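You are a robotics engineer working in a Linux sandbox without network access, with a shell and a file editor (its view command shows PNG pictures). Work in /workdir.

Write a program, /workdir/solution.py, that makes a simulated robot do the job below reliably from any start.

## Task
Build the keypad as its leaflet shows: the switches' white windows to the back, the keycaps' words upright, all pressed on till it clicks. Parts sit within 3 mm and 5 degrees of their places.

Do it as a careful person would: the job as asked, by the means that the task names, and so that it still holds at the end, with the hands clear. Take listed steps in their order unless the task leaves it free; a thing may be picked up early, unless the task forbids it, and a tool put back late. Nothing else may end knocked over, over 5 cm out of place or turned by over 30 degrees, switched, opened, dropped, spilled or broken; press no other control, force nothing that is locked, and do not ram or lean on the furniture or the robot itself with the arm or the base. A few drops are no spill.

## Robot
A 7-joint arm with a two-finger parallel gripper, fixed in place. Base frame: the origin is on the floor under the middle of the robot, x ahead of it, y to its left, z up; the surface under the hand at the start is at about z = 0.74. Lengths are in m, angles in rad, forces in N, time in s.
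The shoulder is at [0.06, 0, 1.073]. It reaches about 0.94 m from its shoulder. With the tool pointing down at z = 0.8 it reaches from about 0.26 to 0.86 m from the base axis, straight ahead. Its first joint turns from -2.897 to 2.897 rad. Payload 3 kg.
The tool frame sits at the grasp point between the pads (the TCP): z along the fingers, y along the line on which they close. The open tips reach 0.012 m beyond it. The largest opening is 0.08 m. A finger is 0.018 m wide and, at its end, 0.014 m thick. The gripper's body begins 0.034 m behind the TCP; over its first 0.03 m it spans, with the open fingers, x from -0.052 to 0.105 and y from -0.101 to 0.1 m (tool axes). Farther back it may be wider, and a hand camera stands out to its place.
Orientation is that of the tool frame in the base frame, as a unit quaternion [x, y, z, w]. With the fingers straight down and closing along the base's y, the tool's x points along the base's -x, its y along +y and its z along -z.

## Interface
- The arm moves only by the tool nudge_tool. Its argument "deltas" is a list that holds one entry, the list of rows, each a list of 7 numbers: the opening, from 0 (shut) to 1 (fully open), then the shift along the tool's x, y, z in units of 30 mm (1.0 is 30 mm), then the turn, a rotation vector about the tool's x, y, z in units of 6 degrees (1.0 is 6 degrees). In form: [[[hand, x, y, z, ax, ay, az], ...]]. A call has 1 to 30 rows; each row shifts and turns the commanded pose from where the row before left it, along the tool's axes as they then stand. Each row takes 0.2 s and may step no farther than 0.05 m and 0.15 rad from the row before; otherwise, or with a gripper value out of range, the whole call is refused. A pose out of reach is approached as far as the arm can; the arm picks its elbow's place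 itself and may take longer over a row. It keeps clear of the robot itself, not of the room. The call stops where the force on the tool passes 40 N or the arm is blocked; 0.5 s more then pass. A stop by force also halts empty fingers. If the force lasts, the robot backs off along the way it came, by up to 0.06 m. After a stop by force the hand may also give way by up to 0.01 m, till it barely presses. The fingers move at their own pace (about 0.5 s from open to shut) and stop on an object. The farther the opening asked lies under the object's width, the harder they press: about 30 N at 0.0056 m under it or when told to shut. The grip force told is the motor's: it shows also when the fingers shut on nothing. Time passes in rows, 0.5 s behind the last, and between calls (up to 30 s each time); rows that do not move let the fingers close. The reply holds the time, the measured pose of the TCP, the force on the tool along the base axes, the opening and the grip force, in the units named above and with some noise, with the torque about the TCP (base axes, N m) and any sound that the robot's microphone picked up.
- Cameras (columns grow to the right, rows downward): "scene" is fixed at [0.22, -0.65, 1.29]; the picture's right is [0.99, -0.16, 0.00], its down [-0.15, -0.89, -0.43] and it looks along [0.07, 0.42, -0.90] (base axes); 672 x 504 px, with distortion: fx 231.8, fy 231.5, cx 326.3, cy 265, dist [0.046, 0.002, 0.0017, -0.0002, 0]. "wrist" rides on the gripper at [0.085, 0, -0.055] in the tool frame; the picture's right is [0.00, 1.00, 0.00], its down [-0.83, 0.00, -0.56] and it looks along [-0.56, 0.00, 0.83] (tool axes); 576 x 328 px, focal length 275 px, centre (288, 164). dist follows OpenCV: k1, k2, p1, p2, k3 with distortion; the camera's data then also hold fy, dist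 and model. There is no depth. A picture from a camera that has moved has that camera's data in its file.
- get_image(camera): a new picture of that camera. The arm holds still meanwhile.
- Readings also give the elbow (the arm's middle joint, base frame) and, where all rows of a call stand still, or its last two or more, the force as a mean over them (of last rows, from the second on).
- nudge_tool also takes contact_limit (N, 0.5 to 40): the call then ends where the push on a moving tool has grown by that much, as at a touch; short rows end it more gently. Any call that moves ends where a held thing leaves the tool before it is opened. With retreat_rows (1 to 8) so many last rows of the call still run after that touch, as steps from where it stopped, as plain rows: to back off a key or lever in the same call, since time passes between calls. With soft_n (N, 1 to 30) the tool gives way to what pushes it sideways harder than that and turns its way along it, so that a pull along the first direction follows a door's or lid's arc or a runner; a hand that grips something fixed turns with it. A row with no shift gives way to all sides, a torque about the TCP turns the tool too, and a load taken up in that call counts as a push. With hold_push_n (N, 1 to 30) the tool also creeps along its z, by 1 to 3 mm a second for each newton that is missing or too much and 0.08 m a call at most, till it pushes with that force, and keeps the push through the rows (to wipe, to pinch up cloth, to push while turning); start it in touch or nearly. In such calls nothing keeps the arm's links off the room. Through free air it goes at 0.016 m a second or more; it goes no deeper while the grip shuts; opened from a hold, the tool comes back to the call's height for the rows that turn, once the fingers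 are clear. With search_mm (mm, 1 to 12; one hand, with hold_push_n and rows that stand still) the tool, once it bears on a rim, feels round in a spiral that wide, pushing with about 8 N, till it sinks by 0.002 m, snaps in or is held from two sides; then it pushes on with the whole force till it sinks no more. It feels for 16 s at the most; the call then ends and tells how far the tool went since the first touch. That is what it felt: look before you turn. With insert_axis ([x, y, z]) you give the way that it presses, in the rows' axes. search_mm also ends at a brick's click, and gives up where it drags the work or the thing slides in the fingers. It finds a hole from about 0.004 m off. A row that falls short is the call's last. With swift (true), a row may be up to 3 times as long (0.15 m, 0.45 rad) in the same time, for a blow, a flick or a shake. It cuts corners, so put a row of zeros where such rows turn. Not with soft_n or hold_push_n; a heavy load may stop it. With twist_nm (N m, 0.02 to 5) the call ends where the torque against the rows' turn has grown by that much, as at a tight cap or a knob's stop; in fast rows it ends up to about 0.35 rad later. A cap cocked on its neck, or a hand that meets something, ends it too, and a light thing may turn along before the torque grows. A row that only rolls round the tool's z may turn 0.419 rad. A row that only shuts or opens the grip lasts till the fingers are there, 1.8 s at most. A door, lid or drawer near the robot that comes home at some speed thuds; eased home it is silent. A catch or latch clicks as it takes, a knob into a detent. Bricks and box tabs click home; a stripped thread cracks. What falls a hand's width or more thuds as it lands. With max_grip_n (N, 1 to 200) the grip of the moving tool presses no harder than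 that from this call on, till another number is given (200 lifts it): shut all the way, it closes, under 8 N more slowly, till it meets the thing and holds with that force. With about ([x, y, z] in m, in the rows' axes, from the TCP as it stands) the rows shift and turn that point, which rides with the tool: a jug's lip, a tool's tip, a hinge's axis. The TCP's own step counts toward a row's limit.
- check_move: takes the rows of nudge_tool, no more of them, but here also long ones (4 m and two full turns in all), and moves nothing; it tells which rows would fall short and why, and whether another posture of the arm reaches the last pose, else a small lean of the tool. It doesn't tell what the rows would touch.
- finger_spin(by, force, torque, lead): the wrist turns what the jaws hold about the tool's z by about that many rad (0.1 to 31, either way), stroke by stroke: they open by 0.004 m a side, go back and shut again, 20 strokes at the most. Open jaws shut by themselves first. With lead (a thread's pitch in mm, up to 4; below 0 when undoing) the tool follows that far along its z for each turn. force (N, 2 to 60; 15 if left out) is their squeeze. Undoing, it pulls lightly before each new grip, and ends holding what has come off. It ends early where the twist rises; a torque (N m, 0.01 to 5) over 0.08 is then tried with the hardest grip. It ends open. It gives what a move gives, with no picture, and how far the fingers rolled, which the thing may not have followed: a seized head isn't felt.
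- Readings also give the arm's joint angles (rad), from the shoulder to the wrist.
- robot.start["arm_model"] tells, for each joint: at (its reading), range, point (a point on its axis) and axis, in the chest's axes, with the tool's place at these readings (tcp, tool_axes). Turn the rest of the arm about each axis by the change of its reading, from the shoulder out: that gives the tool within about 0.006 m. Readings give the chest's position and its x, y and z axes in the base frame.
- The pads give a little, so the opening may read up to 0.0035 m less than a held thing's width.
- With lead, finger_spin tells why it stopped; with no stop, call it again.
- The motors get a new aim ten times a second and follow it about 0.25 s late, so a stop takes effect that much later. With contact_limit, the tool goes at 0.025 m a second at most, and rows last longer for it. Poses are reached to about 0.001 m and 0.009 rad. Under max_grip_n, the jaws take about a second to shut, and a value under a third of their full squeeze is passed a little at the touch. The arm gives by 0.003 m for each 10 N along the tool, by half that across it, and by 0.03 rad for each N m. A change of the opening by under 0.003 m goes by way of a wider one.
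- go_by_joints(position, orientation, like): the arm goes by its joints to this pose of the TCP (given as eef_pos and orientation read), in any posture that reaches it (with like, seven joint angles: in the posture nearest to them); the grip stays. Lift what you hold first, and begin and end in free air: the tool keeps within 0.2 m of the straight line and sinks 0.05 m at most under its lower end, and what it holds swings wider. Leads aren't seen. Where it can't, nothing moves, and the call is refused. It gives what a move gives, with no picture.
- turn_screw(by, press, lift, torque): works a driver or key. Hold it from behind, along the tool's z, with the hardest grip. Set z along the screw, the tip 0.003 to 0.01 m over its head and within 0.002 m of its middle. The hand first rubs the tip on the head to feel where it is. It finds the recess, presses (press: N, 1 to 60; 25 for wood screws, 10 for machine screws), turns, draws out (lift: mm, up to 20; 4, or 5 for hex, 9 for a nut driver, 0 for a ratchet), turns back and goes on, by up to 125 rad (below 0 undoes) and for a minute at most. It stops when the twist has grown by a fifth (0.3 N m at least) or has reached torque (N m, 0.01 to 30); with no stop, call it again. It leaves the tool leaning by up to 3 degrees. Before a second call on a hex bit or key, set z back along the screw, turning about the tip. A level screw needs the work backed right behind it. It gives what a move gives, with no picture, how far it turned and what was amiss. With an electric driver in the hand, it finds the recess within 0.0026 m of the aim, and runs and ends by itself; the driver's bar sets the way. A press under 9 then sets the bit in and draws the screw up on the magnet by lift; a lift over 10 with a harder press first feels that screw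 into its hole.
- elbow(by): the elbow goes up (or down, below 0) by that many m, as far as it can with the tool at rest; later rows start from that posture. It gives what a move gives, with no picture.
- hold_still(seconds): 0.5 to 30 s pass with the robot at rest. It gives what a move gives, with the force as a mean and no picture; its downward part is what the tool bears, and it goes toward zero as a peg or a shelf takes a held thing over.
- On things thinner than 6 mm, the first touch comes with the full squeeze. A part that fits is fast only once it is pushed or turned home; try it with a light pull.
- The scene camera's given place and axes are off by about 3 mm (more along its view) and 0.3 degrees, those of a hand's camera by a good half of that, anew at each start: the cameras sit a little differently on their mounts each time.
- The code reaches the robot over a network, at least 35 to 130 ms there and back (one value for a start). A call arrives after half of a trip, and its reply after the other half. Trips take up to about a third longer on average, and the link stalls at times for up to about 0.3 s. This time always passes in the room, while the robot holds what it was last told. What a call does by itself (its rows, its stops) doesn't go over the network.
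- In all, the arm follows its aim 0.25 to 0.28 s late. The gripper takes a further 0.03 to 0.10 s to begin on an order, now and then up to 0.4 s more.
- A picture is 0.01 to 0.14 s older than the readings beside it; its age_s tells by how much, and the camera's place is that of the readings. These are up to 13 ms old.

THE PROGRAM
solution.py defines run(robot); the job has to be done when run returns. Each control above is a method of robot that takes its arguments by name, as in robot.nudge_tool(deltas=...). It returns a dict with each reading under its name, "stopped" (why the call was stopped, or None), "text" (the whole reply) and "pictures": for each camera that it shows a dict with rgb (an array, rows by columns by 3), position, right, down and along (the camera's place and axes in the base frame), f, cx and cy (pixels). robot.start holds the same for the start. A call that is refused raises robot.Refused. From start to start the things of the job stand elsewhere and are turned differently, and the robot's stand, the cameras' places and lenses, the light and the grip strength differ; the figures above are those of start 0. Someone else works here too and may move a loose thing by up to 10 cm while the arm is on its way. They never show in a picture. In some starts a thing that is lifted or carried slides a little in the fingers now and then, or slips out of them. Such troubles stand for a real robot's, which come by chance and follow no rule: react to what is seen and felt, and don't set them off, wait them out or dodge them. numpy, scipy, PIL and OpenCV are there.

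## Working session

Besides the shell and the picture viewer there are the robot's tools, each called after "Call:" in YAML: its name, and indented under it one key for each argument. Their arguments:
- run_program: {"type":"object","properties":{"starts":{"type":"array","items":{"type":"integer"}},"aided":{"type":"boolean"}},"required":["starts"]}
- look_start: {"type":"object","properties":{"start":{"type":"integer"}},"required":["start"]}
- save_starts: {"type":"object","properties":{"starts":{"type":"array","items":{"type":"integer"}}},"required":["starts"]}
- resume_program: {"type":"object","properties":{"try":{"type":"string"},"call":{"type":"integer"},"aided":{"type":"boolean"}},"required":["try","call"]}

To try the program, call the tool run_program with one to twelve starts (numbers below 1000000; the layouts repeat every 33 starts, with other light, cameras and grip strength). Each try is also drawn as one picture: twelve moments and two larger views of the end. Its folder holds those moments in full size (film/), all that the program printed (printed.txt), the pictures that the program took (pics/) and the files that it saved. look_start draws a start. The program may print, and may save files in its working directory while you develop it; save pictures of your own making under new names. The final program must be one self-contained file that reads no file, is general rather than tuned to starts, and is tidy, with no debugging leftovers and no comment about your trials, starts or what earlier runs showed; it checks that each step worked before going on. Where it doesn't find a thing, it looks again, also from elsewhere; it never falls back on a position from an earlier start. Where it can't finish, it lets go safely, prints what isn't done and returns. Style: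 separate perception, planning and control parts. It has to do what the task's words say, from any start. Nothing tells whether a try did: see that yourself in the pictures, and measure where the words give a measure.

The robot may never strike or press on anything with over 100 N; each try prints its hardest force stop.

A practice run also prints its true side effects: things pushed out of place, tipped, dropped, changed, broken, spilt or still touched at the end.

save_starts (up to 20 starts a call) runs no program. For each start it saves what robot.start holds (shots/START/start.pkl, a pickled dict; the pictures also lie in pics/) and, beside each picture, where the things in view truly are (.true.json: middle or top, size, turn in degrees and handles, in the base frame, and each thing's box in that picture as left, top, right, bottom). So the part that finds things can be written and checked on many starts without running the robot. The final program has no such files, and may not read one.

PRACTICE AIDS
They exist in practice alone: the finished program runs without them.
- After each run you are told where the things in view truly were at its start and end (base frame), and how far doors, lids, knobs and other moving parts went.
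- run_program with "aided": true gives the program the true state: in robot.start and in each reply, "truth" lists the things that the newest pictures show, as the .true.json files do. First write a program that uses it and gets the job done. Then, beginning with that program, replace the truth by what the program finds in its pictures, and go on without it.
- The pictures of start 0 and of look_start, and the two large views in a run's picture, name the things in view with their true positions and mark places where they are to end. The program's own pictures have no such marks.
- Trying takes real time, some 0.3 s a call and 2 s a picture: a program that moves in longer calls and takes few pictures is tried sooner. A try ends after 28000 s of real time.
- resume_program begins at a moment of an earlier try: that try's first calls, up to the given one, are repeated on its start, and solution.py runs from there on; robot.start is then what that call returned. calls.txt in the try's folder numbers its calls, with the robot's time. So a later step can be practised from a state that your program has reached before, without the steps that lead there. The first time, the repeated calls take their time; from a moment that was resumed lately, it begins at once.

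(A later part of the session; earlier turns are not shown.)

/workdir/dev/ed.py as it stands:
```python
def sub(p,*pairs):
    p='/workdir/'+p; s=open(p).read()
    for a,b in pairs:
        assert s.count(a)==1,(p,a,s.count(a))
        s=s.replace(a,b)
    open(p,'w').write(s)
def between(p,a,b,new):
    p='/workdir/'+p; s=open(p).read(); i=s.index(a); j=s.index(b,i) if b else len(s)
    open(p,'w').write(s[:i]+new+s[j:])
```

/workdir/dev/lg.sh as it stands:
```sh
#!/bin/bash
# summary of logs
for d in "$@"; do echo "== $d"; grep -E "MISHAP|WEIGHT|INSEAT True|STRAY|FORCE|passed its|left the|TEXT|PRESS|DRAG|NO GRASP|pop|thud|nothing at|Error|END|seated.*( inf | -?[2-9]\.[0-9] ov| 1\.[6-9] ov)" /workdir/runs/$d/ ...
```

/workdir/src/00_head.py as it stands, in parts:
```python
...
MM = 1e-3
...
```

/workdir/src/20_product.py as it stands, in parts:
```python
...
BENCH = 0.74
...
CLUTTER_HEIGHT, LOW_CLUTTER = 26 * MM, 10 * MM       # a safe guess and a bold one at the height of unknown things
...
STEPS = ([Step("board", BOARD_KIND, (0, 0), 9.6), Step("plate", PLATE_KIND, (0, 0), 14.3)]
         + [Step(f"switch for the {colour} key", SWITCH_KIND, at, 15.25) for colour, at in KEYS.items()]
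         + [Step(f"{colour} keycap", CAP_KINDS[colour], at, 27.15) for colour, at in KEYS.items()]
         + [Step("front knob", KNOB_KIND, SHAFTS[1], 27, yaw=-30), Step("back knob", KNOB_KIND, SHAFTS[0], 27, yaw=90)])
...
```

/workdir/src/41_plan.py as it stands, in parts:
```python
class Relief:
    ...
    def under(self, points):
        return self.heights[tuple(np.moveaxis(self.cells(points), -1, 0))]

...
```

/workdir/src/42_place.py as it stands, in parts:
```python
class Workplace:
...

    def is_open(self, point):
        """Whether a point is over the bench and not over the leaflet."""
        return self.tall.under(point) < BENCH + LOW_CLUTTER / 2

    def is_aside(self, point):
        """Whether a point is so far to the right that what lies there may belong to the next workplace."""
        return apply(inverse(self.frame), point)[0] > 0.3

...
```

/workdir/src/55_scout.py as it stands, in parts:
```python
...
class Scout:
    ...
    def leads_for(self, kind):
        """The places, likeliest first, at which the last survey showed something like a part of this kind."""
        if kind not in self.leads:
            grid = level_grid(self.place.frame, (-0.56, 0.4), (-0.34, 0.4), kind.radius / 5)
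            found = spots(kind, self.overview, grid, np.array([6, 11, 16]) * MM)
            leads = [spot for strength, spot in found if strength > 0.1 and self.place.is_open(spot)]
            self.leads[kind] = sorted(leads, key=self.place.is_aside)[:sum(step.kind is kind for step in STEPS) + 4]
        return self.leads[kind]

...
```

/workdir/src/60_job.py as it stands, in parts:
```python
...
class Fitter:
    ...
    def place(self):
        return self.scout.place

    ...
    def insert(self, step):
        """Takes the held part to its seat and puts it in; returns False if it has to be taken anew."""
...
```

```bash
cd /workdir && python - <<'E'
import sys; sys.path.insert(0,'dev')
from ed import *
sub('src/42_place.py',('''    def is_open(self, point):
        """Whether a point is over the bench and not over the leaflet."""
        return self.tall.under(point) < BENCH + LOW_CLUTTER / 2
''','''    def is_walled(self, point):
        """Whether a point is over the leaflet or over something else that stands tall."""
        return self.tall.under(point) > BENCH + LOW_CLUTTER + 1 * MM

    def is_outlying(self, point):
        """Whether a point may be beyond the edge of the bench."""
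        return self.tall.under(point) > BENCH + LOW_CLUTTER / 2
'''))
sub('src/55_scout.py',('''            leads = [spot for strength, spot in found if strength > 0.1 and self.place.is_open(spot)]
            self.leads[kind] = sorted(leads, key=self.place.is_aside)[:sum(step.kind is kind for step in STEPS) + 4]
''','''            leads = [spot for strength, spot in found if strength > 0.1 and not self.place.is_walled(spot)]
            leads.sort(key=lambda spot: (self.place.is_aside(spot), kind.small and self.place.is_outlying(spot)))
            self.leads[kind] = leads[:sum(step.kind is kind for step in STEPS) + 4]
'''))
E
grep -n "LOW_CLUTTER *=\|LOW_CLUTTER," src/*.py | head -3; for s in 86 90 93 96 97 98; do W=170 dev/lg.sh 053_start$s | grep -v "no board" | head -24; done
```

```text
src/20_product.py:15:CLUTTER_HEIGHT, LOW_CLUTTER = 26 * MM, 10 * MM       # a safe guess and a bold one at the height of unknown things
== 053_start86
[  46   99s p18]   WEIGHT 0.37
[ 187  341s p52] MISHAP the fingers do not hold the switch as they should [0.6112, -0.0592, 0.7661] w 0.0084
[ 188  342s p52]    FORCE [0.6114, -0.0596, 0.7661] [-1.1, 2.3, 8.9]
[ 208  382s p61]   STRAY lead [-94.  47.  12.] found
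[ 271  512s p73]   nothing at [613.64 -49.03 751.  ]
[ 277  532s p76] MISHAP the switch is no longer as it was seen [0.7472, -0.3153, 0.7892] w 0.0229
[ 297  571s p85]   nothing at [ 546.6  -142.09  746.  ]
[ 297  571s p85]   STRAY lead [-13. -13.  -6.] not found
[ 485  984s p121]    stopped stopped in row 26: the held thing left the tool; the commanded pose is now the measured one [0.6814, -0.1423, 0.8175] [0.4, -1.0, -0.3]
[ 485  984s p121] MISHAP the arm was stopped on its way [0.6814, -0.1423, 0.8175] w 0.0
[ 506 1023s p130]   nothing at [ 543.59 -170.25  746.  ]
[ 506 1023s p130]   STRAY lead [ 15. -16.  -6.] not found
[ 508 1030s p131]   nothing at [ 628.33 -136.59  791.  ]
[ 508 1030s p131]   STRAY lead [-18.  69.  39.] not found
[ 693 1410s p167] MISHAP the fingers met something beside the purple keycap [0.7065, -0.4115, 0.7591] w 0.0276
[ 923 1856s p216] END real 1387
search 0 picks 28 surveys 7 joints 2
== 053_start90
[   5   11s p2]    stopped stopped in row 16: the force on the tool passed its limit at 40 N (the readings are from after the stop); the  [0.4791, 0.0534, 1.0201] [-0.6, 
[ 540  945s p249] END real 763
search 0 picks 0 surveys 30 joints 9
== 053_start93
[  38   83s p17] MISHAP the fingers met something beside the board [0.6955, -0.0598, 0.7682] w 0.0652
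[  68  147s p28] MISHAP the fingers met something beside the board [0.6835, -0.0577, 0.7686] w 0.0649
[ 102  226s p39]   WEIGHT 0.40
[ 495  912s p117]   nothing at [ 489.24 -117.08  756.  ]
[ 578 1073s p132]    stopped stopped in row 13: the held thing left the tool; the commanded pose is now the measured one [0.6699, -0.4047, 0.8294] [-0.8, 0.0, 0.5]
[ 578 1073s p132] MISHAP the arm was stopped on its way [0.6699, -0.4047, 0.8294] w 0.0
[ 601 1114s p141]   nothing at [ 583.1  -273.78  797.  ]
[ 601 1114s p141]   STRAY lead [119.    25.    44.99] not found
[ 668 1259s p153]   seated purple keycap 2.9 ov 0.97 kp [ 557.9 -154.8  752. ] yaw -89.9 tilt 0.0
[ 747 1405s p169]   seated orange keycap 1.9 ov 0.92 kp [ 557.8 -154.5  752. ] yaw -89.9 tilt 0.0
[ 847 1601s p187]    stopped stopped in row 25: the held thing left the tool; the commanded pose is now the measured one [0.455, -0.2396, 0.8298] [0.1, 0.0, -0.5]
[ 847 1601s p187] MISHAP the arm was stopped on its way [0.455, -0.2396, 0.8298] w 0.0
[ 868 1643s p196]   nothing at [ 555.07 -180.9   788.  ]
[ 868 1643s p196]   STRAY lead [26.3  -2.9  35.99] not found
[ 911 1730s p204] END real 1345
search 3 picks 25 surveys 7 joints 4
== 053_start96
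[  41   93s p18]   WEIGHT 0.64
[  64  162s p21]   WEIGHT 0.70
[  85  226s p24]   WEIGHT 0.75
[ 105  288s p27]   WEIGHT 0.78
[ 127  353s p30]   WEIGHT 0.66
[ 148  414s p33]   WEIGHT 0.67
[ 166  462s p36] MISHAP the fingers met something beside the board [0.0788, 0.4897, 0.7574] w 0.065
[ 198  534s p47]   WEIGHT 0.70
[ 219  598s p50]   WEIGHT 0.75
[ 240  652s p53]   WEIGHT 0.72
[ 260  710s p56]   WEIGHT 0.74
[ 282  776s p59]   WEIGHT 0.69
[ 300  832s p62]   WEIGHT 0.75
[ 318  886s p65]   WEIGHT 0.68
[ 340  945s p68]   WEIGHT 0.75
[ 347  964s p68] MISHAP the board does not come to lie right [0.1361, 0.3538, 0.7985] w 0.0133
[ 379 1042s p79]   WEIGHT 0.78
[ 397 1097s p82]   WEIGHT 0.79
[ 419 1153s p85]   WEIGHT 0.34
[ 865 1968s p175]   nothing at [692.72 316.66 756.  ]
[ 870 1988s p177]   nothing at [807.51 391.25 756.  ]
[1070 2362s p214]   nothing at [599.09 136.79 756.  ]
[1166 2544s p231] END real 1791
== 053_start97
[  42   89s p17]   WEIGHT 0.64
[  65  152s p20]   WEIGHT 0.75
[  82  193s p23] MISHAP the fingers met something beside the board [0.3023, 0.3042, 0.7601] w 0.0646
[ 113  254s p34] MISHAP the fingers do not hold the board as they should [0.2973, 0.2983, 0.7604] w 0.0
[ 143  326s p45]   WEIGHT 0.32
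[ 158  371s p48]   WEIGHT 0.42
[ 454  890s p109]    stopped stopped in row 18: the held thing left the tool; the commanded pose is now the measured one [0.3762, 0.4591, 0.8194] [-0.1, -0.4, 0.0]
[ 454  890s p109] MISHAP the arm was stopped on its way [0.3762, 0.4591, 0.8194] w 0.0002
[ 476  931s p118]   nothing at [457.11 478.95 755.  ]
[ 476  931s p118]   STRAY lead [-120.   53.    3.] not found
[ 478  943s p119]   nothing at [510.98 399.85 746.  ]
[ 478  943s p119]   STRAY lead [-26.  35.  -6.] not found
[ 568 1137s p137]    stopped stopped in row 15: the held thing left the tool; the commanded pose is now the measured one [0.4436, 0.5362, 0.8125] [-1.2, 2.3, 1.4]
[ 568 1137s p137] MISHAP the arm was stopped on its way [0.4436, 0.5362, 0.8125] w 0.0
[ 589 1179s p146]   nothing at [533.97 424.34 797.  ]
[ 589 1179s p146]   STRAY lead [-27.    69.    44.99] not found
[ 601 1210s p149]    stopped stopped in row 8: the held thing left the tool; the commanded pose is now the measured one [0.4356, 0.4021, 0.8244] [0.8, 0.8, 1.8]
[ 601 1210s p149] MISHAP the arm was stopped on its way [0.4356, 0.4021, 0.8244] w 0.0002
[ 625 1260s p159]   STRAY lead [-90.   -70.     8.99] found
[ 687 1388s p171]   nothing at [689.05 382.23 756.  ]
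[ 691 1400s p173]   nothing at [741.36 414.78 751.  ]
[ 783 1572s p191]   seated purple keycap 1.7 ov 0.97 kp [504.2 356.2 752. ] yaw -45.0 tilt 0.0
[ 866 1729s p206]   seated orange keycap 2.0 ov 0.93 kp [504.1 356.2 752. ] yaw -45.0 tilt 0.0
== 053_start98
[  44  101s p17]   WEIGHT 0.44
[  65  156s p20]   WEIGHT 0.37
[ 248  459s p57]   seated switch for the white key 1.9 ov 0.64 kp [ 560.5 -204.1  752. ] yaw -90.7 tilt 0.0
[ 250  462s p58]   seated switch for the white key 1.9 ov 0.66 kp [ 560.6 -204.   752. ] yaw -90.8 tilt 0.0
[ 254  473s p58]    FORCE [0.5766, -0.1616, 0.7896] [-2.9, 1.6, 9.9]
[ 255  474s p58]   PRESSED True
[ 376  721s p81]    stopped stopped in row 17: the held thing left the tool; the commanded pose is now the measured one [0.6284, -0.1432, 0.82] [-0.6, -0.4, 0.1]
[ 376  721s p81] MISHAP the arm was stopped on its way [0.6284, -0.1432, 0.82] w 0.0
[ 402  776s p91]   STRAY lead [-104.   69.   21.] found
[ 455  874s p99]   nothing at [644.89 -83.56 751.  ]
[ 602 1138s p121]    FORCE [0.5446, -0.1596, 0.7868] [-0.7, -0.6, 9.1]
[ 603 1139s p121]    FORCE [0.5445, -0.1597, 0.7868] [-1.1, -0.5, 10.0]
[ 613 1163s p123]    FORCE [0.5453, -0.1507, 0.7972] [-1.6, 0.5, 9.1]
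[ 614 1164s p123]   PRESSED True
[ 622 1184s p127]   nothing at [ 772.45 -388.59  756.  ]
[ 719 1383s p145]    stopped stopped in row 9: the held thing left the tool; the commanded pose is now the measured one [0.5123, -0.3456, 0.8224] [0.8, -0.3, 0.3]
[ 719 1383s p145] MISHAP the arm was stopped on its way [0.5123, -0.3456, 0.8224] w 0.0
[ 979 1886s p195]    stopped stopped in row 9: the held thing left the tool; the commanded pose is now the measured one [0.4949, -0.3245, 0.8241] [0.2, 0.2, 0.3]
[ 979 1886s p195] MISHAP the arm was stopped on its way [0.4949, -0.3245, 0.8241] w 0.0
[1002 1930s p204]   nothing at [ 563.84 -224.3   797.  ]
[1002 1930s p204]   STRAY lead [19.7   3.7  44.99] not found
[1006 1948s p206]   nothing at [ 563.24 -152.8   746.  ]
[1006 1948s p206]   STRAY lead [-51.8    2.6   -6.01] not found
```

```bash
cd /workdir && cat src/50_arm.py dev/lg.sh; cat dev/trace.py
```

```text
# ======================================================================================
# Control
# ======================================================================================

class Mishap(Exception):
    """Something did not go as planned; the step may be tried again."""


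STILL = np.zeros(6)


class Arm:
    """Moves the tool and keeps the newest readings."""

    ROW_SHIFT, ROW_TURN, ROWS = 0.03, 6 * DEG, 30

    def __init__(self, robot):
        self.robot = robot
        self.kinematics = Kinematics(robot.start)
        self.camera = Camera()
        self.hand = 1.0
        self.sounds = ""
        self.take(robot.start)
        self.aim = self.pose              # the commanded pose, round which friction scatters the true one

    def call(self, control, **arguments):
        try:
            return getattr(self.robot, control)(**arguments)
        except self.robot.Refused as refusal:
            raise Mishap(f"the robot refused a call ({refusal})") from None

    def take(self, reply):
        self.pose = pose_of(reply["eef_pos"], Rotation.from_quat(reply["orientation"]).as_matrix())
        self.joints, self.width = np.array(reply["joint angles"]), reply["width"]
        self.force = np.array(reply.get("mean force", reply["force"]))
        self.sounds += str(reply.get("heard", ""))
        return reply

    @property
    def clicked(self):
        """Whether something has snapped home since the sounds were cleared, and not come off again."""
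        return self.sounds.rfind("snap") > self.sounds.rfind("pop")

    def steps(self, steps, **options):
        """Makes steps in the tool's own axes; returns whether none was stopped."""
        for first in range(0, len(steps), self.ROWS):
            chunk = np.array(steps[first:first + self.ROWS])
            rows = np.c_[np.full(len(chunk), self.hand), chunk[:, :3] / self.ROW_SHIFT, chunk[:, 3:] / self.ROW_TURN]
            stopped = self.take(self.call("nudge_tool", deltas=[rows.tolist()], **options))["stopped"]
            self.aim = self.pose if stopped or "hold_push_n" in options else reduce(stepped, chunk, self.aim)
            if stopped:
                return False
            if np.linalg.norm(self.force) < 1.5:
                lag = step_between(self.aim, self.pose)
                self.aim = stepped(self.aim, lag * (0.2 + 0.8 * ramp(np.linalg.norm(lag[:3]), 1.3 * MM, 2.5 * MM)))
        return True

    def through(self, poses, stride=0.04, swing=0.13, rest=0, **options):
        """Goes in straight lines through poses, with one stride or one for each, then stands still for some rows."""
        steps, last = [], self.aim
        for pose, longest in zip(poses, np.broadcast_to(stride, len(poses))):
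            whole = step_between(last, pose)
            count = int(max(np.linalg.norm(whole[:3]) / longest, np.linalg.norm(whole[3:]) / swing)) + 1
            path = [stepped(last, whole * k / count) for k in range(count + 1)]
            steps += [step_between(*pair) for pair in itertools.pairwise(path)]
            last = pose
        return self.steps(steps + [STILL] * rest, **options)

    def settle(self, pose, within=0.4 * MM, tries=5):
        """Corrects the last fraction of a millimetre."""
        for _ in range(tries):
            error = step_between(self.pose, pose)
            if np.abs(error[:3]).max() < within and np.abs(error[3:]).max() < within / 0.06:
                break
            self.through([pose], rest=1)

    def travel(self, relief, target, load=np.zeros((0, 3))):
        """Goes to a pose by a route that keeps the hand and its load clear of the relief."""
        points = np.vstack([hand_points(max(self.width, self.hand * FULL_OPENING)), load])
        route = plan_route(self.kinematics, relief, self.pose, target, points)
        if route is None:
            raise Mishap("there is no free way for the arm")
        if not self.through(route, rest=2):
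            raise Mishap("the arm was stopped on its way")
        self.settle(target, 3 * MM, 2)
        if np.linalg.norm(self.pose[:3, 3] - target[:3, 3]) > 6 * MM:
            raise Mishap("the arm fell short")

    def straighten(self, relief):
        """Swings the elbow back upright where it has drifted aside and there is room to do so."""
        pose = plan_straightening(self.kinematics, relief, self.pose, self.joints) if abs(self.joints[2]) > 0.55 else None
        if pose is not None:
            with suppress(Mishap):
                self.take(self.call("go_by_joints", position=pose[:3, 3].tolist(), like=self.kinematics.solve(pose)[0][0].tolist(),
                                    orientation=Rotation.from_matrix(pose[:3, :3]).as_quat().tolist()))
                self.aim = self.pose

    def feel_to(self, pose, limit):
        """Goes slowly towards a pose, slowest at the end; returns whether it got there without meeting anything."""
        while True:
            left = np.linalg.norm(self.pose[:3, 3] - pose[:3, 3])
            brink = shifted(pose, (self.aim - pose)[:3, 3] * 6 * MM / max(left, 6 * MM))
            if self.through([brink, pose], (2.5 * MM, 1.05 * MM), contact_limit=limit):
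                return True
            if np.linalg.norm(self.pose[:3, 3] - pose[:3, 3]) > left - 1 * MM or np.linalg.norm(self.force) > limit:
                return False

    def move_by(self, offset, stride=0.01, **options):
        return self.through([shifted(self.aim, offset)], stride, **options)

    def open_to(self, opening):
        """Sets the opening that the fingers take on with the next move."""
        self.hand = float(np.clip(opening / FULL_OPENING, 0, 1))

    def set_opening(self, opening, **options):
        self.open_to(opening)
        self.steps([STILL], **options)

    def weigh(self):
        self.take(self.call("hold_still", seconds=10))
        return -self.force[2]

    def picture(self):
        return View(self.call("get_image", camera="wrist")["pictures"]["wrist"], self.width, self.camera)
#!/bin/bash
# summary of logs
for d in "$@"; do echo "== $d"; grep -E "MISHAP|WEIGHT|INSEAT True|STRAY|FORCE|passed its|left the|TEXT|PRESS|DRAG|NO GRASP|pop|thud|nothing at|Error|END|seated.*( inf | -?[2-9]\.[0-9] ov| 1\.[6-9] ov)" /workdir/runs/$d/log.txt | grep -v "fit rise" | cut -c1-${W:-150} | sed 's/ q \[.*//' ; echo "search $(grep -c SEARCH /workdir/runs/$d/log.txt) picks $(grep -c picked /workdir/runs/$d/log.txt) surveys $(grep -c '] survey' /workdir/runs/$d/log.txt) joints $(grep -c go_by /workdir/runs/$d/joints.txt)"; done


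# ---- development trace ----
import time as _time, pickle as _pickle, traceback as _tb
np.set_printoptions(suppress=True, linewidth=200, precision=2)
_jl = open('joints.txt', 'w', buffering=1); _log = open('log.txt', 'w', buffering=1); _S = dict(n=0, pic=0, clock=0, t0=_time.time(), scout=None, kp={}, calls=[])
def L(*a): print('[%4d %4.0fs p%d]' % (_S['n'], _S['clock'], _S['pic']), *a, file=_log)
def fmt(p): return '%s yaw %.1f tilt %.1f' % (np.round(p[:3, 3] * 1e3, 1), heading(p[:3, 0]) / DEG, tilt_of(p) / DEG)
class Spy:
    def __init__(s, robot): s.r = robot; s.start = robot.start; s.Refused = robot.Refused
    def __getattr__(s, k):
        def f(**kw):
            r = getattr(s.r, k)(**kw); _S['n'] += 1; _S['clock'] = r.get('clock', _S['clock']); _S['pic'] += k == 'get_image'
            if 'width' in r: _S['calls'].append((k, kw, {a: b for a, b in r.items() if a not in ('pictures', 'text')})); _S['last'] = r; print(_S['n'], k, len(kw.get('deltas', [[]])[0]), r['clock'], r['eef_pos'], r['joint angles'], r['elbow'], r['width'], r['force'], file=_jl)
            if r.get('heard'): L('   HEARD', r['heard'], r['eef_pos'])
            if 'search_mm' in kw: L('   SEARCH', r['eef_pos'], r['force'], ' | '.join(l for l in r['text'].split('\n') if l.split(':')[0] not in ('clock','eef_pos','orientation','force','mean force','ft_torque','width','grip_force','joint angles','elbow','chest position','chest axes') and not l.startswith('joints allow'))[:300])
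            elif r['stopped']: L('   stopped', r['stopped'][:110], r['eef_pos'], r['force'])
            elif 'short' in r['text']: L('   TEXT', [l for l in r['text'].split('\n') if 'short' in l], r.get('joint angles'))
            elif 'force' in r and np.linalg.norm(r['force']) > 9: L('   FORCE', r['eef_pos'], r['force'])
            if _S.get('verbose') and k != 'get_image': _S['verbose'](r)
            return r
        return f
def wrap(owner, name, after=None, before=None):
    g = globals() if owner is None else None
    old = g[name] if g else getattr(owner, name)
    def new(*a, **k):
        if before: before(*a, **k)
        r = old(*a, **k)
        if after: after(r, *a, **k)
        return r
    if g: g[name] = new
    else: setattr(owner, name, new)
_views = {}
def _pic(v, arm):
    v.no = _S['pic']; _views[v.no] = (v.tool, arm.width); _S['scout'] and _S['kp'].update({v.no: (_S['scout'].place.keypad, _S['scout'].place.done)})
wrap(Arm, 'picture', _pic)
def _fit(r, shape, pose, views, *a, **k):
    import sys
    who = sys._getframe(2).f_code.co_name
    if who in ('pick', 'follow_keypad', 'regard_held', 'fit_at_seat'):
        L('  fit', who, [v.no for v in views], 'score %.2f' % r.score, 'moved', step_between(pose, r.pose) * [1e3, 1e3, 1e3, 57.3, 57.3, 57.3])
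wrap(None, 'fit_shape', _fit)
def _conv(r, kind, fit, views):
    o = overlap(kind, fit.pose[None], views)
    L('  seen', kind.name, [v.no for v in views], fmt(fit.pose), 'edge %.2f ov %.2f' % (fit.score, o[0][0] / o[1][0]), 'word %.2f' % word_match(kind.word, fit.pose, views) if kind.word else 'bore %.2f' % bore_match(fit.pose, views) if kind is KNOB_KIND else '', 'belief %.2f' % r)
wrap(None, 'conviction', _conv)
wrap(None, 'refind', lambda r, shape, pose, *a: L('  refind %.2f' % r.score, fmt(r.pose), step_between(pose, r.pose) * [1e3, 1e3, 1e3, 57.3, 57.3, 57.3]))
wrap(None, 'find_base', lambda r, *a: L('  find_base %.2f' % r.score, fmt(r.pose)))
wrap(Scout, 'examine', lambda r, s, kind, lead, least, *a: (r is None and L('  nothing at', lead * 1e3), a and L('  STRAY lead', apply(inverse(s.place.keypad), lead) * 1e3, 'found' if r else 'not found')))
wrap(Scout, 'take_stock', lambda r, s: (L('survey', [v.no for v in s.overview], 'keypad', fmt(s.place.keypad), 'leaflet', fmt(inverse(s.place.frame) @ s.place.leaflet)), _S.update(scout=s),
     cv2.imwrite('relief%d.png' % _S['pic'], cv2.applyColorMap(np.uint8(np.clip((s.place.obstacles().heights.T[::-2, ::2] - BENCH) * 5000, 0, 255)), cv2.COLORMAP_VIRIDIS))))
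def _grasp(g, kin, relief, kind, pose, seat, *a):
    if g is None: L('  NO GRASP')
    else: L('  grasp', 'MOUNTS' if g.mounts else 'rest %.0f' % ((best_rest(kind, g.hold, g.grip)[0] or 0) / DEG), 'hold', kind.holds.index(g.hold), 'r %.3f' % kin.polar(g.tool)[1], 'twist %.0f lean %.0f pitch %.0f askew %.0f open %.1f' % (kin.polar(g.tool)[3] / DEG, 180 - tilt_of(g.tool) / DEG, 180 - tilt_of(g.grip) / DEG, np.linalg.norm(step_between(pose @ g.hold.frame @ g.grip, g.tool)[3:]) / DEG, (g.opening - g.hold.width) * 1e3), 'tip', apply(g.grip, (0, 0, TIP))[[0, 2]] * 1e3)
    if g is None or not g.mounts:
        sl, _ = relief.window(pose[:3, 3], 0.3); _pickle.dump((relief.frame, sl, relief.heights[sl].astype(np.float32), kind.name, pose, seat), open('plan%d.pkl' % _S['n'], 'wb'))
wrap(None, 'plan_grasp', _grasp)
wrap(Fitter, 'mount', before=lambda s, step: L('STEP', step.name, 'real %.0f' % (_time.time() - _S['t0'])))
wrap(Fitter, 'pick', lambda r, s, sighting, grasp: L('  picked w %.1f' % (s.arm.width * 1e3), 'off', (s.held.grip - grasp.grip)[:3, 3] * 1e3))
wrap(Fitter, 'let_go', before=lambda s: L('  let go', fmt(s.arm.pose), 'F', s.arm.force))
wrap(Fitter, 'press', lambda r, s, step: L('  PRESSED', s.arm.clicked))
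wrap(Scout, 'shows_in_seat', lambda r, s, step: s.close_ups and L('  INSEAT', r))
wrap(Arm, 'weigh', lambda r, s: L('  WEIGHT %.2f' % r))
def _share(r, *a):
    import sys
    if sys._getframe(2).f_code.co_name == 'pick': L('  share %.2f' % r)
wrap(None, 'share_shown', _share)
wrap(Fitter, 'drag', before=lambda s, g: L('  DRAG'))
wrap(None, 'rise_of', lambda r, step, keypad, count, views: L('  seated', step.name, '%.1f' % (r * 1e3), 'ov %.2f' % np.divide(*overlap(step.kind, (keypad @ step.seat)[None], views))[0], 'kp', fmt(keypad)))
def _creep0(s, target, *a):
    _S['rows'] = []; R = s.place.keypad[:3, :3]
    _S['verbose'] = lambda r: _S['rows'].append('%.1f,%.1f,%.1f(%.0f,%.0f,%.1f)' % (*((np.array(r['eef_pos']) - target[:3, 3]) @ R * 1e3), *(np.array(r.get('mean force', r['force'])) @ R)))
def _creep1(r, *a): _S['verbose'] = None; _S['rows'] and L('  creep', ' '.join(_S['rows']))
wrap(Fitter, 'creep', _creep1, _creep0)
_init = Mishap.__init__
def _mis(s, *a): r = _S['last']; L('MISHAP', *a, r['eef_pos'], 'w', r['width'], 'q', r['joint angles']); _init(s, *a)
Mishap.__init__ = _mis
_run = run
def run(robot):
    try: _run(Spy(robot))
    except Exception: L(_tb.format_exc()); print(_tb.format_exc()[-900:])
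    L('END real %.0f' % (_time.time() - _S['t0']))
    s = _S['scout']
    if s: _pickle.dump(dict(calls=_S['calls'], kp=_S['kp'], views=_views, mount=s.arm.camera.mount, grey=s.arm.camera.grey, cream=s.arm.camera.cream, keypad=s.place.keypad, frame=s.place.frame, leaflet=s.place.leaflet, done=s.place.done), open('state.pkl', 'wb'))
```

```bash
cd /workdir && head -12 runs/053_start90/log.txt | cut -c1-260; head -8 runs/053_start90/joints.txt; head -12 runs/053_start90/calls.txt | cut -c1-250; ls runs/053_start90/pics | head; ls runs/053_start90/film; cat src/40_kin.py
```

```text
[   2    3s p1]   find_base 0.00 [0. 0. 0.] yaw 0.0 tilt 0.0
[   4    7s p2]   find_base 0.30 [ 399.  -615.2  752. ] yaw 130.1 tilt 0.0
[   5   11s p2]    stopped stopped in row 16: the force on the tool passed its limit at 40 N (the readings are from after the stop); the  [0.4791, 0.0534, 1.0201] [-0.6, 0.4, 0.5]
[   6   11s p3]   find_base 0.00 [0. 0. 0.] yaw 0.0 tilt 0.0
[   8   18s p4]   find_base 0.75 [ 251.1 -538.8  752. ] yaw -134.6 tilt 0.0
[  19   38s p9]   refind 0.74 [ 250.5 -540.9  752. ] yaw -135.3 tilt 0.0 [ 1.88  1.02  0.   -0.    0.   -0.68]
[  35   70s p17]   fit follow_keypad [16, 17] score 0.74 moved [-0.15 -0.1   0.    0.    0.   -0.06]
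[  35   70s p17] survey [10, 11, 12, 13, 14, 15] keypad [ 250.6 -540.7  752. ] yaw -135.3 tilt 0.0 leaflet [  0. 272.   0.] yaw 0.0 tilt 0.0
[  35   70s p17] STEP board real 58
[  51   97s p25]   fit follow_keypad [24, 25] score 0.74 moved [ 0.07 -0.03  0.   -0.    0.    0.02]
[  51   97s p25] survey [18, 19, 20, 21, 22, 23] keypad [ 250.5 -540.7  752. ] yaw -135.3 tilt 0.0 leaflet [  0. 272.   0.] yaw 0.0 tilt 0.0
[  67  125s p33]   fit follow_keypad [32, 33] score 0.73 moved [-0.12 -0.15  0.   -0.    0.   -0.  ]
1 nudge_tool 13 3.2 [0.4788, 0.0003, 1.0189] [0.461, -0.358, -0.454, 2.557, -0.194, 0.918, 0.152] [0.0385, -0.0492, 1.3936] 0.08 [0.1, 0.1, 0.0]
3 nudge_tool 16 7.0 [0.4235, -0.2085, 1.021] [0.176, -0.415, -0.682, 2.546, -0.318, 0.949, 0.244] [0.0014, -0.0656, 1.3874] 0.08 [0.2, 0.1, 0.2]
5 nudge_tool 26 11.0 [0.4791, 0.0534, 1.0201] [0.546, -0.34, -0.414, 2.545, -0.175, 0.918, 0.131] [0.0464, -0.0464, 1.3988] 0.08 [-0.6, 0.4, 0.5]
7 nudge_tool 29 17.5 [0.2668, -0.3641, 1.0191] [-0.19, -0.483, -0.843, 2.545, -0.426, 0.972, 0.326] [-0.0482, -0.0421, 1.38] 0.08 [-0.8, 0.4, -0.7]
9 go_by_joints 0 20.1 [0.2661, -0.3643, 1.0488] [-1.065, -0.365, 0.005, 2.517, 0.014, 0.988, -0.016] [0.0403, 0.0324, 1.3974] 0.08 [-0.1, 0.4, -0.5]
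10 nudge_tool 12 23.1 [0.2686, -0.5557, 0.8375] [-1.11, 0.668, -0.065, 1.679, -0.134, 1.203, -0.311] [0.1729, -0.2363, 1.2717] 0.08 [-0.9, -0.4, 0.3]
12 nudge_tool 18 27.4 [0.2622, -0.5277, 0.8476] [-0.934, 0.414, -0.264, 2.166, 0.19, 0.579, 1.014] [0.1592, -0.1755, 1.3303] 0.08 [1.1, 0.4, -0.6]
14 nudge_tool 18 31.7 [0.2346, -0.5224, 0.8265] [-1.274, 0.417, 0.024, 2.217, -0.024, 0.506, -0.452] [0.1208, -0.1959, 1.3292] 0.08 [0.2, -0.7, -0.1]
1 3.2 s nudge_tool
2 3.2 s get_image
3 7.0 s nudge_tool
4 7.1 s get_image
5 11.0 s nudge_tool
6 11.1 s get_image
7 17.5 s nudge_tool
8 17.5 s get_image
9 20.1 s go_by_joints
10 23.1 s nudge_tool
11 23.2 s get_image
12 27.4 s nudge_tool
000_scene.json
000_scene.png
000_wrist.json
000_wrist.png
002_wrist.json
002_wrist.png
005_wrist.json
005_wrist.png
007_wrist.json
007_wrist.png
00_0s.png
01_45s.png
02_76s.png
03_120s.png
04_156s.png
05_231s.png
06_290s.png
07_407s.png
08_514s.png
09_714s.png
10_835s.png
11_945s.png

# ======================================================================================
# Planning
# ======================================================================================

def tool_down(facing):
    """The axes of a tool that points down while its camera looks towards a heading."""
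    return turn(Z * facing) @ np.diag([-1.0, 1.0, -1.0])


class Kinematics:
    """The arm's joints for given poses of the tool, and paths that suit them."""

    MARGIN = 0.1
    STRAIGHTEST_ELBOW = 0.66
    UPRIGHT = np.array([0, 0, 1, 0, 0.5, 0, 0])     # how much each joint is to stay near zero

    def __init__(self, start):
        model = start["arm_model"]
        chest = pose_of(start["chest position"], np.array(start["chest axes"]).T)
        self.rest = np.array(model["at"])
        self.points = apply(chest, model["point"])
        self.axes = unit(np.array(model["axis"]) @ chest[:3, :3].T)
        self.tool = chest @ pose_of(model["tcp"], np.array(model["tool_axes"]).T)
        self.shoulder = self.points[0] * (1, 1, 0)
        self.low, self.high = (np.array(model["range"]) + (self.MARGIN, -self.MARGIN)).T
        self.low[3] = self.STRAIGHTEST_ELBOW
        self.middle_roll = (self.low[6] + self.high[6]) / 2

    def forward(self, joints):
        """For rows of joint angles: the tool's poses, and a point on and the direction of each axis."""
        carried, points, axes = np.eye(4)[None], [], []
        for angles, point, axis in zip((joints - self.rest).T, self.points, self.axes):
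            link = np.tile(np.eye(4), (len(joints), 1, 1))
            link[:, :3, :3] = Rotation.from_rotvec(np.outer(angles, axis)).as_matrix()
            link[:, :3, 3] = point - link[:, :3, :3] @ point
            carried = carried @ link
            points.append(carried[:, :3, :3] @ point + carried[:, :3, 3])
            axes.append(carried[:, :3, :3] @ axis)
        return carried @ self.tool, np.stack(points, 1), np.stack(axes, 1)

    def within_reach(self, poses):
        """A quick test of whether the stretched arm gets its wrist to where each pose needs it."""
        shoulder, elbow, wrist = self.points[[1, 3, 5]]
        offset = apply(inverse(self.tool), wrist)
        local = np.einsum("nji,nj->ni", poses[:, :3, :3], shoulder - poses[:, :3, 3])
        needed = np.hypot(np.hypot(*local[:, :2].T) - np.hypot(*offset[:2]), local[:, 2] - offset[2])
        return needed < np.linalg.norm(elbow - shoulder) + np.linalg.norm(wrist - elbow)

    def solve(self, poses):
        """The joint angles for each pose, elbow up, and whether the arm gets there with room to spare."""
        poses = np.reshape(poses, (-1, 4, 4))
        joints = np.tile([0, 0.5, 0, 1.9, 0, 0.8, 0.0], (len(poses), 1))
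        joints[:, 0] = heading((poses[:, :3, 3] - 0.2 * poses[:, :3, 2] - self.shoulder).T)
        change = self.forward(joints)[0][:, :3, :3].mT @ poses[:, :3, :3]
        joints[:, 6] = np.arctan2(change[:, 1, 0] - change[:, 0, 1], change[:, 0, 0] + change[:, 1, 1])
        for pull in np.r_[np.full(8, 0.01), np.zeros(6)]:
            reached, points, axes = self.forward(joints)
            error = np.c_[poses[:, :3, 3] - reached[:, :3, 3],
                          Rotation.from_matrix(poses[:, :3, :3] @ reached[:, :3, :3].mT).as_rotvec() * 0.3]
            slopes = np.concatenate([np.cross(axes, reached[:, None, :3, 3] - points), axes * 0.3], 2)
            weights = pull * self.UPRIGHT ** 2
            step = np.linalg.solve(slopes @ slopes.mT + np.diag(weights + 1e-4),
                                   slopes @ error[..., None] - (weights * joints)[..., None])[..., 0]
            joints += step / np.maximum(1, np.abs(step).max(1, keepdims=True) / 0.5)
            joints[:, 3] = np.maximum(joints[:, 3], self.low[3] - 0.1)
        joints[:, 6] = wrapped(joints[:, 6] - self.middle_roll) + self.middle_roll
        fits = ((joints > self.low) & (joints < self.high)).all(1)
        fits &= np.abs(self.twists(poses) + self.middle_roll) < self.high[6] - self.middle_roll
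        return joints, fits & (np.abs(error).max(1) < 0.5 * MM)

    def twists(self, poses):
        """How far the camera, were the tool set plumb, would face away from straight outward."""
        across, along = poses[..., :3, 0], poses[..., :3, 2]
        plumb = across + across[..., 2:] / (1 - along[..., 2:]) * (along - Z)
        return wrapped(heading(-plumb.T) - heading((poses[..., :3, 3] - self.shoulder).T) + self.middle_roll) - self.middle_roll

    def polar(self, pose):
        """A pose as bearing, distance, height, twist and lean, all as the shoulder sees them."""
        place = pose[:3, 3] - self.shoulder
        lean = turn_between(-Z, turn(-Z * heading(place)) @ pose[:3, 2])
        return np.r_[heading(place), np.hypot(*place[:2]), place[2], self.twists(pose), lean[:2]]

    def from_polar(self, bearing, distance, height, twist, *lean):
        around = turn(Z * bearing)
        return pose_of(self.shoulder + around @ (distance, 0, height), around @ turn([*lean, 0]) @ tool_down(twist))

    def sweep(self, start, end):
        """Poses that lead round the shoulder, with the wrist rolling the way that its joint allows."""
        first, last = self.polar(start), self.polar(end)
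        change = np.abs(last - first)
        count = int(max(np.linalg.norm(change[:3] * (0.8, 1, 1)) / 0.038, (change[0] + np.linalg.norm(change[3:])) / 0.125))
        return [self.from_polar(*values) for values in np.linspace(first, last, count + 2)]
```

View /workdir/runs/053_start90/film.png

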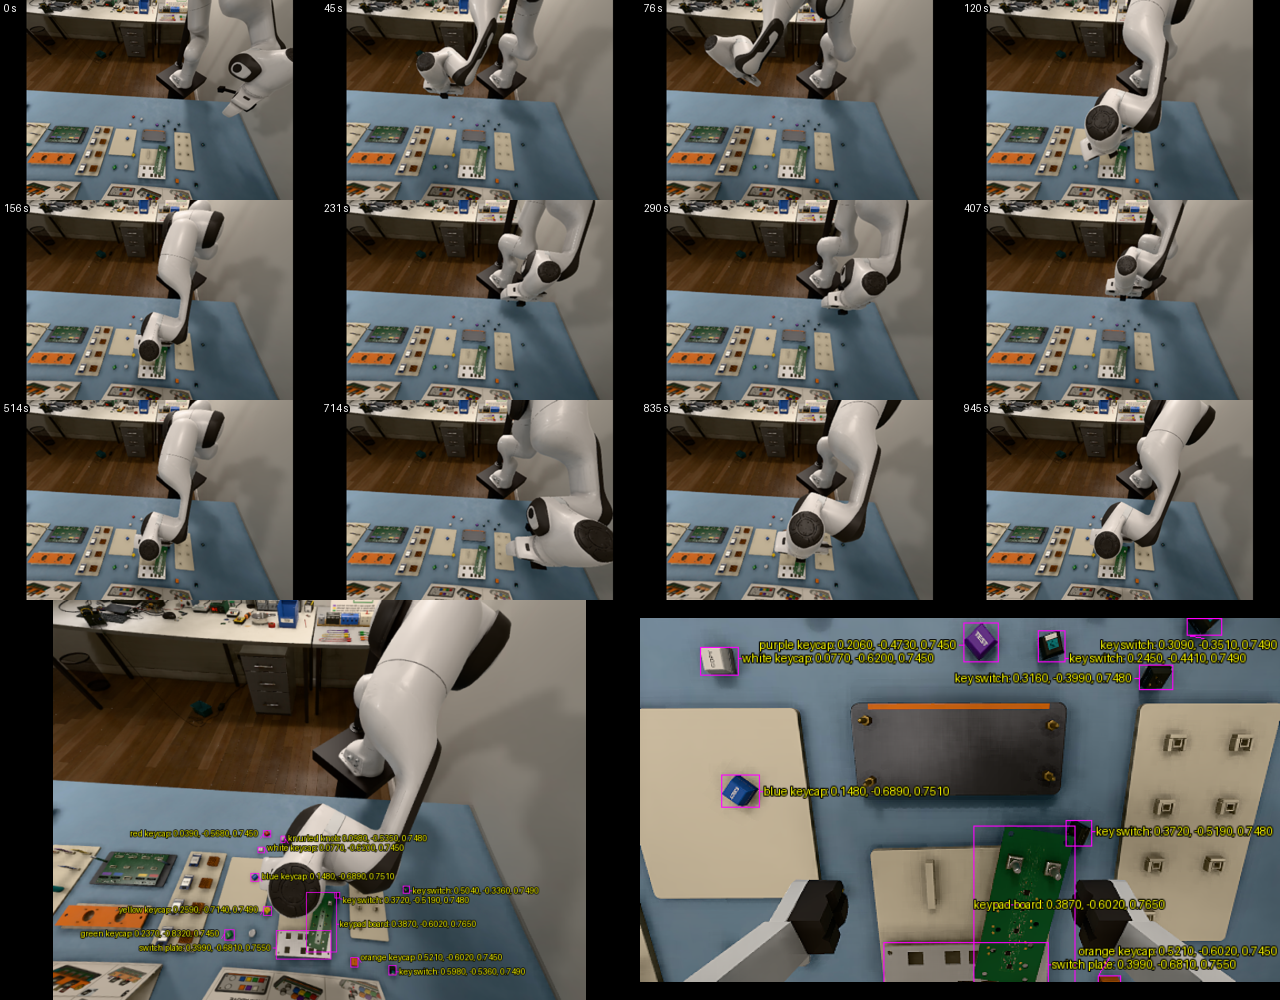

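```bash
cd /workdir && cat src/31_find.py && sed -n 1,140p src/30_see.py && ls shots/0 shots/0/pics
```

```text
def onto_level(view, pixels, height):
    """Where the pixels' rays meet a level plane."""
    eye, rays = view.pose[:3, 3], view.rays(pixels)
    return eye + rays * (height - eye[2]) / np.minimum(rays[:, 2:], -0.02)


def refind(shape, pose, views, mount_freedom=FIXED):
    """The best fit of a level shape whose place is known only roughly."""
    camera, mount, trials = views[0].camera, views[0].camera.mount, []
    for x, y in itertools.product(np.array([0, 4, -4]) * MM, repeat=2):
        camera.mount = mount
        fit = fit_shape(shape, pose @ pose_of((x, y, 0)), views, (8, 6, 4, 3, 2, 1.5, 1.5), ON_LEVEL, mount_freedom)
        trials.append((fit, camera.mount))
    fit, camera.mount = max(trials, key=lambda trial: trial[0].score)
    return fit


def changes(view, keypad, earlier, earlier_keypad):
    """The pixels of a view of the keypad that differ from an earlier one from about the same side."""
    pixels = np.indices(view.size).T
    places = apply(earlier_keypad @ inverse(keypad), onto_level(view, pixels.reshape(-1, 2), keypad[2, 3] + 15 * MM))
    now, before = (np.log(cv2.GaussianBlur(image, (0, 0), 1) + 20)
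                   for image in (view.rgb, earlier.sample(earlier.project(places).reshape(pixels.shape))))
    before += np.median(now - before, (0, 1))
    change = np.maximum(now - cv2.dilate(before, disc(5)), cv2.erode(before, disc(5)) - now).max(2)
    changed = cv2.morphologyEx(np.uint8((change > 0.14) & view.clear), cv2.MORPH_OPEN, disc(3))
    return cv2.erode(cv2.dilate(changed, disc(25)), disc(15)) > 0


def find_base(view, shape):
    """The best fit of the keypad's shape among the orange stripes in a view."""
    red, green, blue = view.rgb.transpose(2, 0, 1)
    warmth = (red - blue) / (red + green + blue + 30)
    best = Fit(np.eye(4))
    for level in (0.12, 0.2, 0.3):
        labels, _ = ndimage.label(warmth > level, np.ones((3, 3)))
        for rows, columns in ndimage.value_indices(labels, ignore_value=0).values():
            if len(rows) < 40:
                continue
            spots = onto_level(view, np.c_[columns, rows], BENCH + BASE_HEIGHT)
            spread, axes = np.linalg.eigh(np.cov(spots[:, :2].T))
            if not 0.03 < np.sqrt(spread[1]) < 0.05 or spread[0] > 0.005 ** 2:
                continue
            for side in (1, -1):
                pose = pose_of(spots.mean(0), turn(Z * heading(side * axes[:, 1]))) @ pose_of((0, 33 * MM, 0))
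                best = max(best, fit_shape(shape, pose, [view], (6, 4, 3, 2), ON_LEVEL), key=lambda fit: fit.score)
    return best

# ======================================================================================
# Perception
# ======================================================================================

HUES = {"red": (5, 9, 0.3), "orange": (27, 8, 0.4), "yellow": (49, 9, 0.45), "green": (132, 22, 0.2), "teal": (183, 10, 0.3),
        "blue": (220, 9, 0.48), "purple": (268, 22, 0.25)}     # middle and half width in degrees, least strength
BENCH_TINT = np.array([0.82, 1, 1.185])


def disc(diameter):
    return cv2.getStructuringElement(cv2.MORPH_ELLIPSE, (int(diameter) | 1,) * 2)


class Camera:
    """The wrist camera's place on the tool, and how it shows colours."""

    def __init__(self):
        self.mount = GIVEN_MOUNT
        self.grey = np.ones(3)            # the colour in which it shows grey
        self.cream = -0.115               # the coolness in which it shows the trays
        self.blur = 1.0                   # how much softer than a sharp camera it shows edges

    def balanced(self, rgb):
        """A picture without its colour cast and exposure, and the coolness and the tinge of its pixels."""
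        rgb = (rgb / self.grey / np.median(rgb[..., 1] / self.grey[1])).astype(np.float32)
        red, green, blue = np.log(cv2.GaussianBlur(rgb, (0, 0), 0.8) + 0.06).transpose(2, 0, 1)
        return rgb, blue - 0.7 * green - 0.3 * red, np.abs(red + blue - 2 * green)

    def note_colours(self, bench_views, tray_views):
        self.grey = np.median([np.median(view.rgb[60:200], (0, 1)) for view in bench_views], 0) / BENCH_TINT
        shades = np.concatenate([self.balanced(view.rgb)[1][:180][view.clear[:180]] for view in tray_views])
        shades = shades[(shades > -0.2) & (shades < -0.05)]
        if len(shades) > 5000:
            self.cream = np.median(shades)

    def note_blur(self, views):
        steepest = [[np.percentile(np.hypot(*np.gradient(ndimage.gaussian_filter(view.rgb.mean(2), width))), 99.5)
                     for width in (2, 0)] for view in views]
        self.blur = np.clip(2.7 * np.median([soft / sharp for soft, sharp in steepest]), 1, 1.5)

    def likeness(self, rgb, material):
        """How much each pixel looks like a material, from 0 to 1."""
        if material.startswith("not "):
            return 1 - self.likeness(rgb, material[4:])
        glare = ramp(rgb[..., 1], 240, 250)
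        rgb, coolness, tinge = self.balanced(rgb)
        hue, _, value = cv2.cvtColor(rgb, cv2.COLOR_RGB2HSV).transpose(2, 0, 1)
        spread = value - np.minimum.reduce(cv2.split(rgb))
        if material in HUES:
            middle, width, palest = HUES[material]
            coloured = (ramp(np.abs((hue - middle + 180) % 360 - 180), 1.5 * width, width)
                        * ramp(spread / (value + 0.06), palest, palest + 0.15) * ramp(value, 0.08, 0.16))
            return cv2.morphologyEx(coloured, cv2.MORPH_CLOSE, disc(11))
        plain, warm = ramp(tinge, 0.25, 0.15) * ramp(value, 0.2, 0.35), ramp(coolness - self.cream, 0.06, 0.03)
        white = plain * (1 - warm) * ramp(coolness, 0.16, 0.08) * ramp(value, 0.35, 0.55)
        shaded_cream = ramp(np.abs(hue - 50), 22, 15) * ramp(spread, 0.42, 0.32) * ramp(value, 0.15, 0.25)
        return {"black": ramp(value + 1.5 * spread + 0.8 * np.maximum(coolness - 0.15, 0), 0.8, 0.5),
                "bench": ramp(coolness, 0.1, 0.17) * ramp(np.abs(hue - 208), 24, 18) * ramp(coolness * np.sqrt(value), 0.55, 0.45),
                "cream": np.maximum(np.maximum(plain * ramp(coolness, -0.35, -0.25), shaded_cream) * warm,
                                    cv2.morphologyEx(glare, cv2.MORPH_OPEN, np.ones((51, 51)))),
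                "window": ramp(spread / (value + 0.06), 0.2, 0.1) * ramp(value, 0.45, 0.7) * ramp(coolness, -0.1, -0.06),
                "white": white, "steel": white * (1 - glare)}[material]


class View:
    """A wrist picture, with the tool's pose and the fingers' opening at that moment."""

    def __init__(self, picture, opening, camera):
        self.rgb = picture["rgb"].astype(np.float32)
        self.focal = picture["f"]
        self.centre = np.array([picture["cx"], picture["cy"]]) - 0.5
        self.size = np.array(self.rgb.shape[1::-1])
        axes = Rotation.from_matrix(np.array([picture[key] for key in ("right", "down", "along")]).T)
        self.tool = pose_of(picture["position"], axes.as_matrix()) @ inverse(GIVEN_MOUNT)
        self.fingers = finger_shape(opening)
        self.camera = camera
        self.maps = {}
        self.ignored = np.zeros(self.rgb.shape[:2], bool)     # the pixels that show things already known

    @property
    def pose(self):
        return self.tool @ self.camera.mount

    def project(self, points):
        local = apply(inverse(self.pose), points)
        return self.focal * local[..., :2] / np.maximum(local[..., 2:], 1e-3) + self.centre

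    def rays(self, pixels):
        return unit(np.c_[(pixels - self.centre) / self.focal, np.ones(len(pixels))]) @ self.pose[:3, :3].T

    def sample(self, pixels, layer=None):
        """The colours, or the values of another layer, at a two-dimensional array of pixels."""
        return cv2.remap(self.rgb if layer is None else layer, pixels.astype(np.float32), None, cv2.INTER_LINEAR,
                         borderMode=cv2.BORDER_REPLICATE)

    def outline(self, corners):
        """The pixels round what lies before the camera of a convex body."""
        depths = apply(inverse(self.pose), corners)[:, 2] - 0.01
        ahead, behind = np.nonzero(np.outer(depths > 0, depths < 0))
        cuts = corners[ahead] + (corners[behind] - corners[ahead]) * (depths[ahead] / (depths[ahead] - depths[behind]))[:, None]
        return np.rint(self.project(np.vstack([corners[depths > 0], cuts]))).astype(np.int32)

    def covered(self, things, margin=2):
        """The pixels that shapes at their poses take up."""
        mask = np.zeros(self.rgb.shape[:2], np.uint8)
        for shape, pose in things:
            for solid in shape.solids:
                outline = self.outline(apply(pose, solid.corners))
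                if len(outline):
                    cv2.fillConvexPoly(mask, cv2.convexHull(outline), 1)
        return cv2.dilate(mask, np.ones((2 * margin + 1,) * 2)) > 0

    @cached_property
    def clear(self):
        """The pixels that show the room rather than the fingers or the picture's rim."""
        mask = ~self.covered([(self.fingers, self.tool)], 4)
        mask[[0, -1]] = mask[:, [0, -1]] = False
        return mask

    def likeness(self, material):
        if material not in self.maps:
            self.maps[material] = self.camera.likeness(self.rgb, material).astype(np.float32)
        return self.maps[material]

    def evidence(self, material):
        """How much each pixel speaks for a loose part of a material, from -1 to 1."""
        return np.minimum(2 * self.likeness(material) - 1, ~self.ignored) * self.clear

    @cached_property
    def grain(self):
        """The direction of the lines round each pixel, as a vector at twice their angle that is short where there are none."""
        grey = np.log(self.rgb.mean(2) + 30)
        down, right = np.gradient(grey)
        *doubled, energy = cv2.GaussianBlur(np.dstack([down ** 2 - right ** 2, -2 * right * down, down ** 2 + right ** 2]), (0, 0), 2).transpose(2, 0, 1)
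        return np.dstack(doubled) / (energy[..., None] + 0.02 ** 2)

    def inside(self, pixels, margin=4):
        return ((pixels > margin) & (pixels < self.size - 1 - margin)).all(-1)

shots/0:
pics
start.pkl

shots/0/pics:
000_scene.json
000_scene.png
000_scene.true.json
000_wrist.json
000_wrist.png
000_wrist.true.json
```

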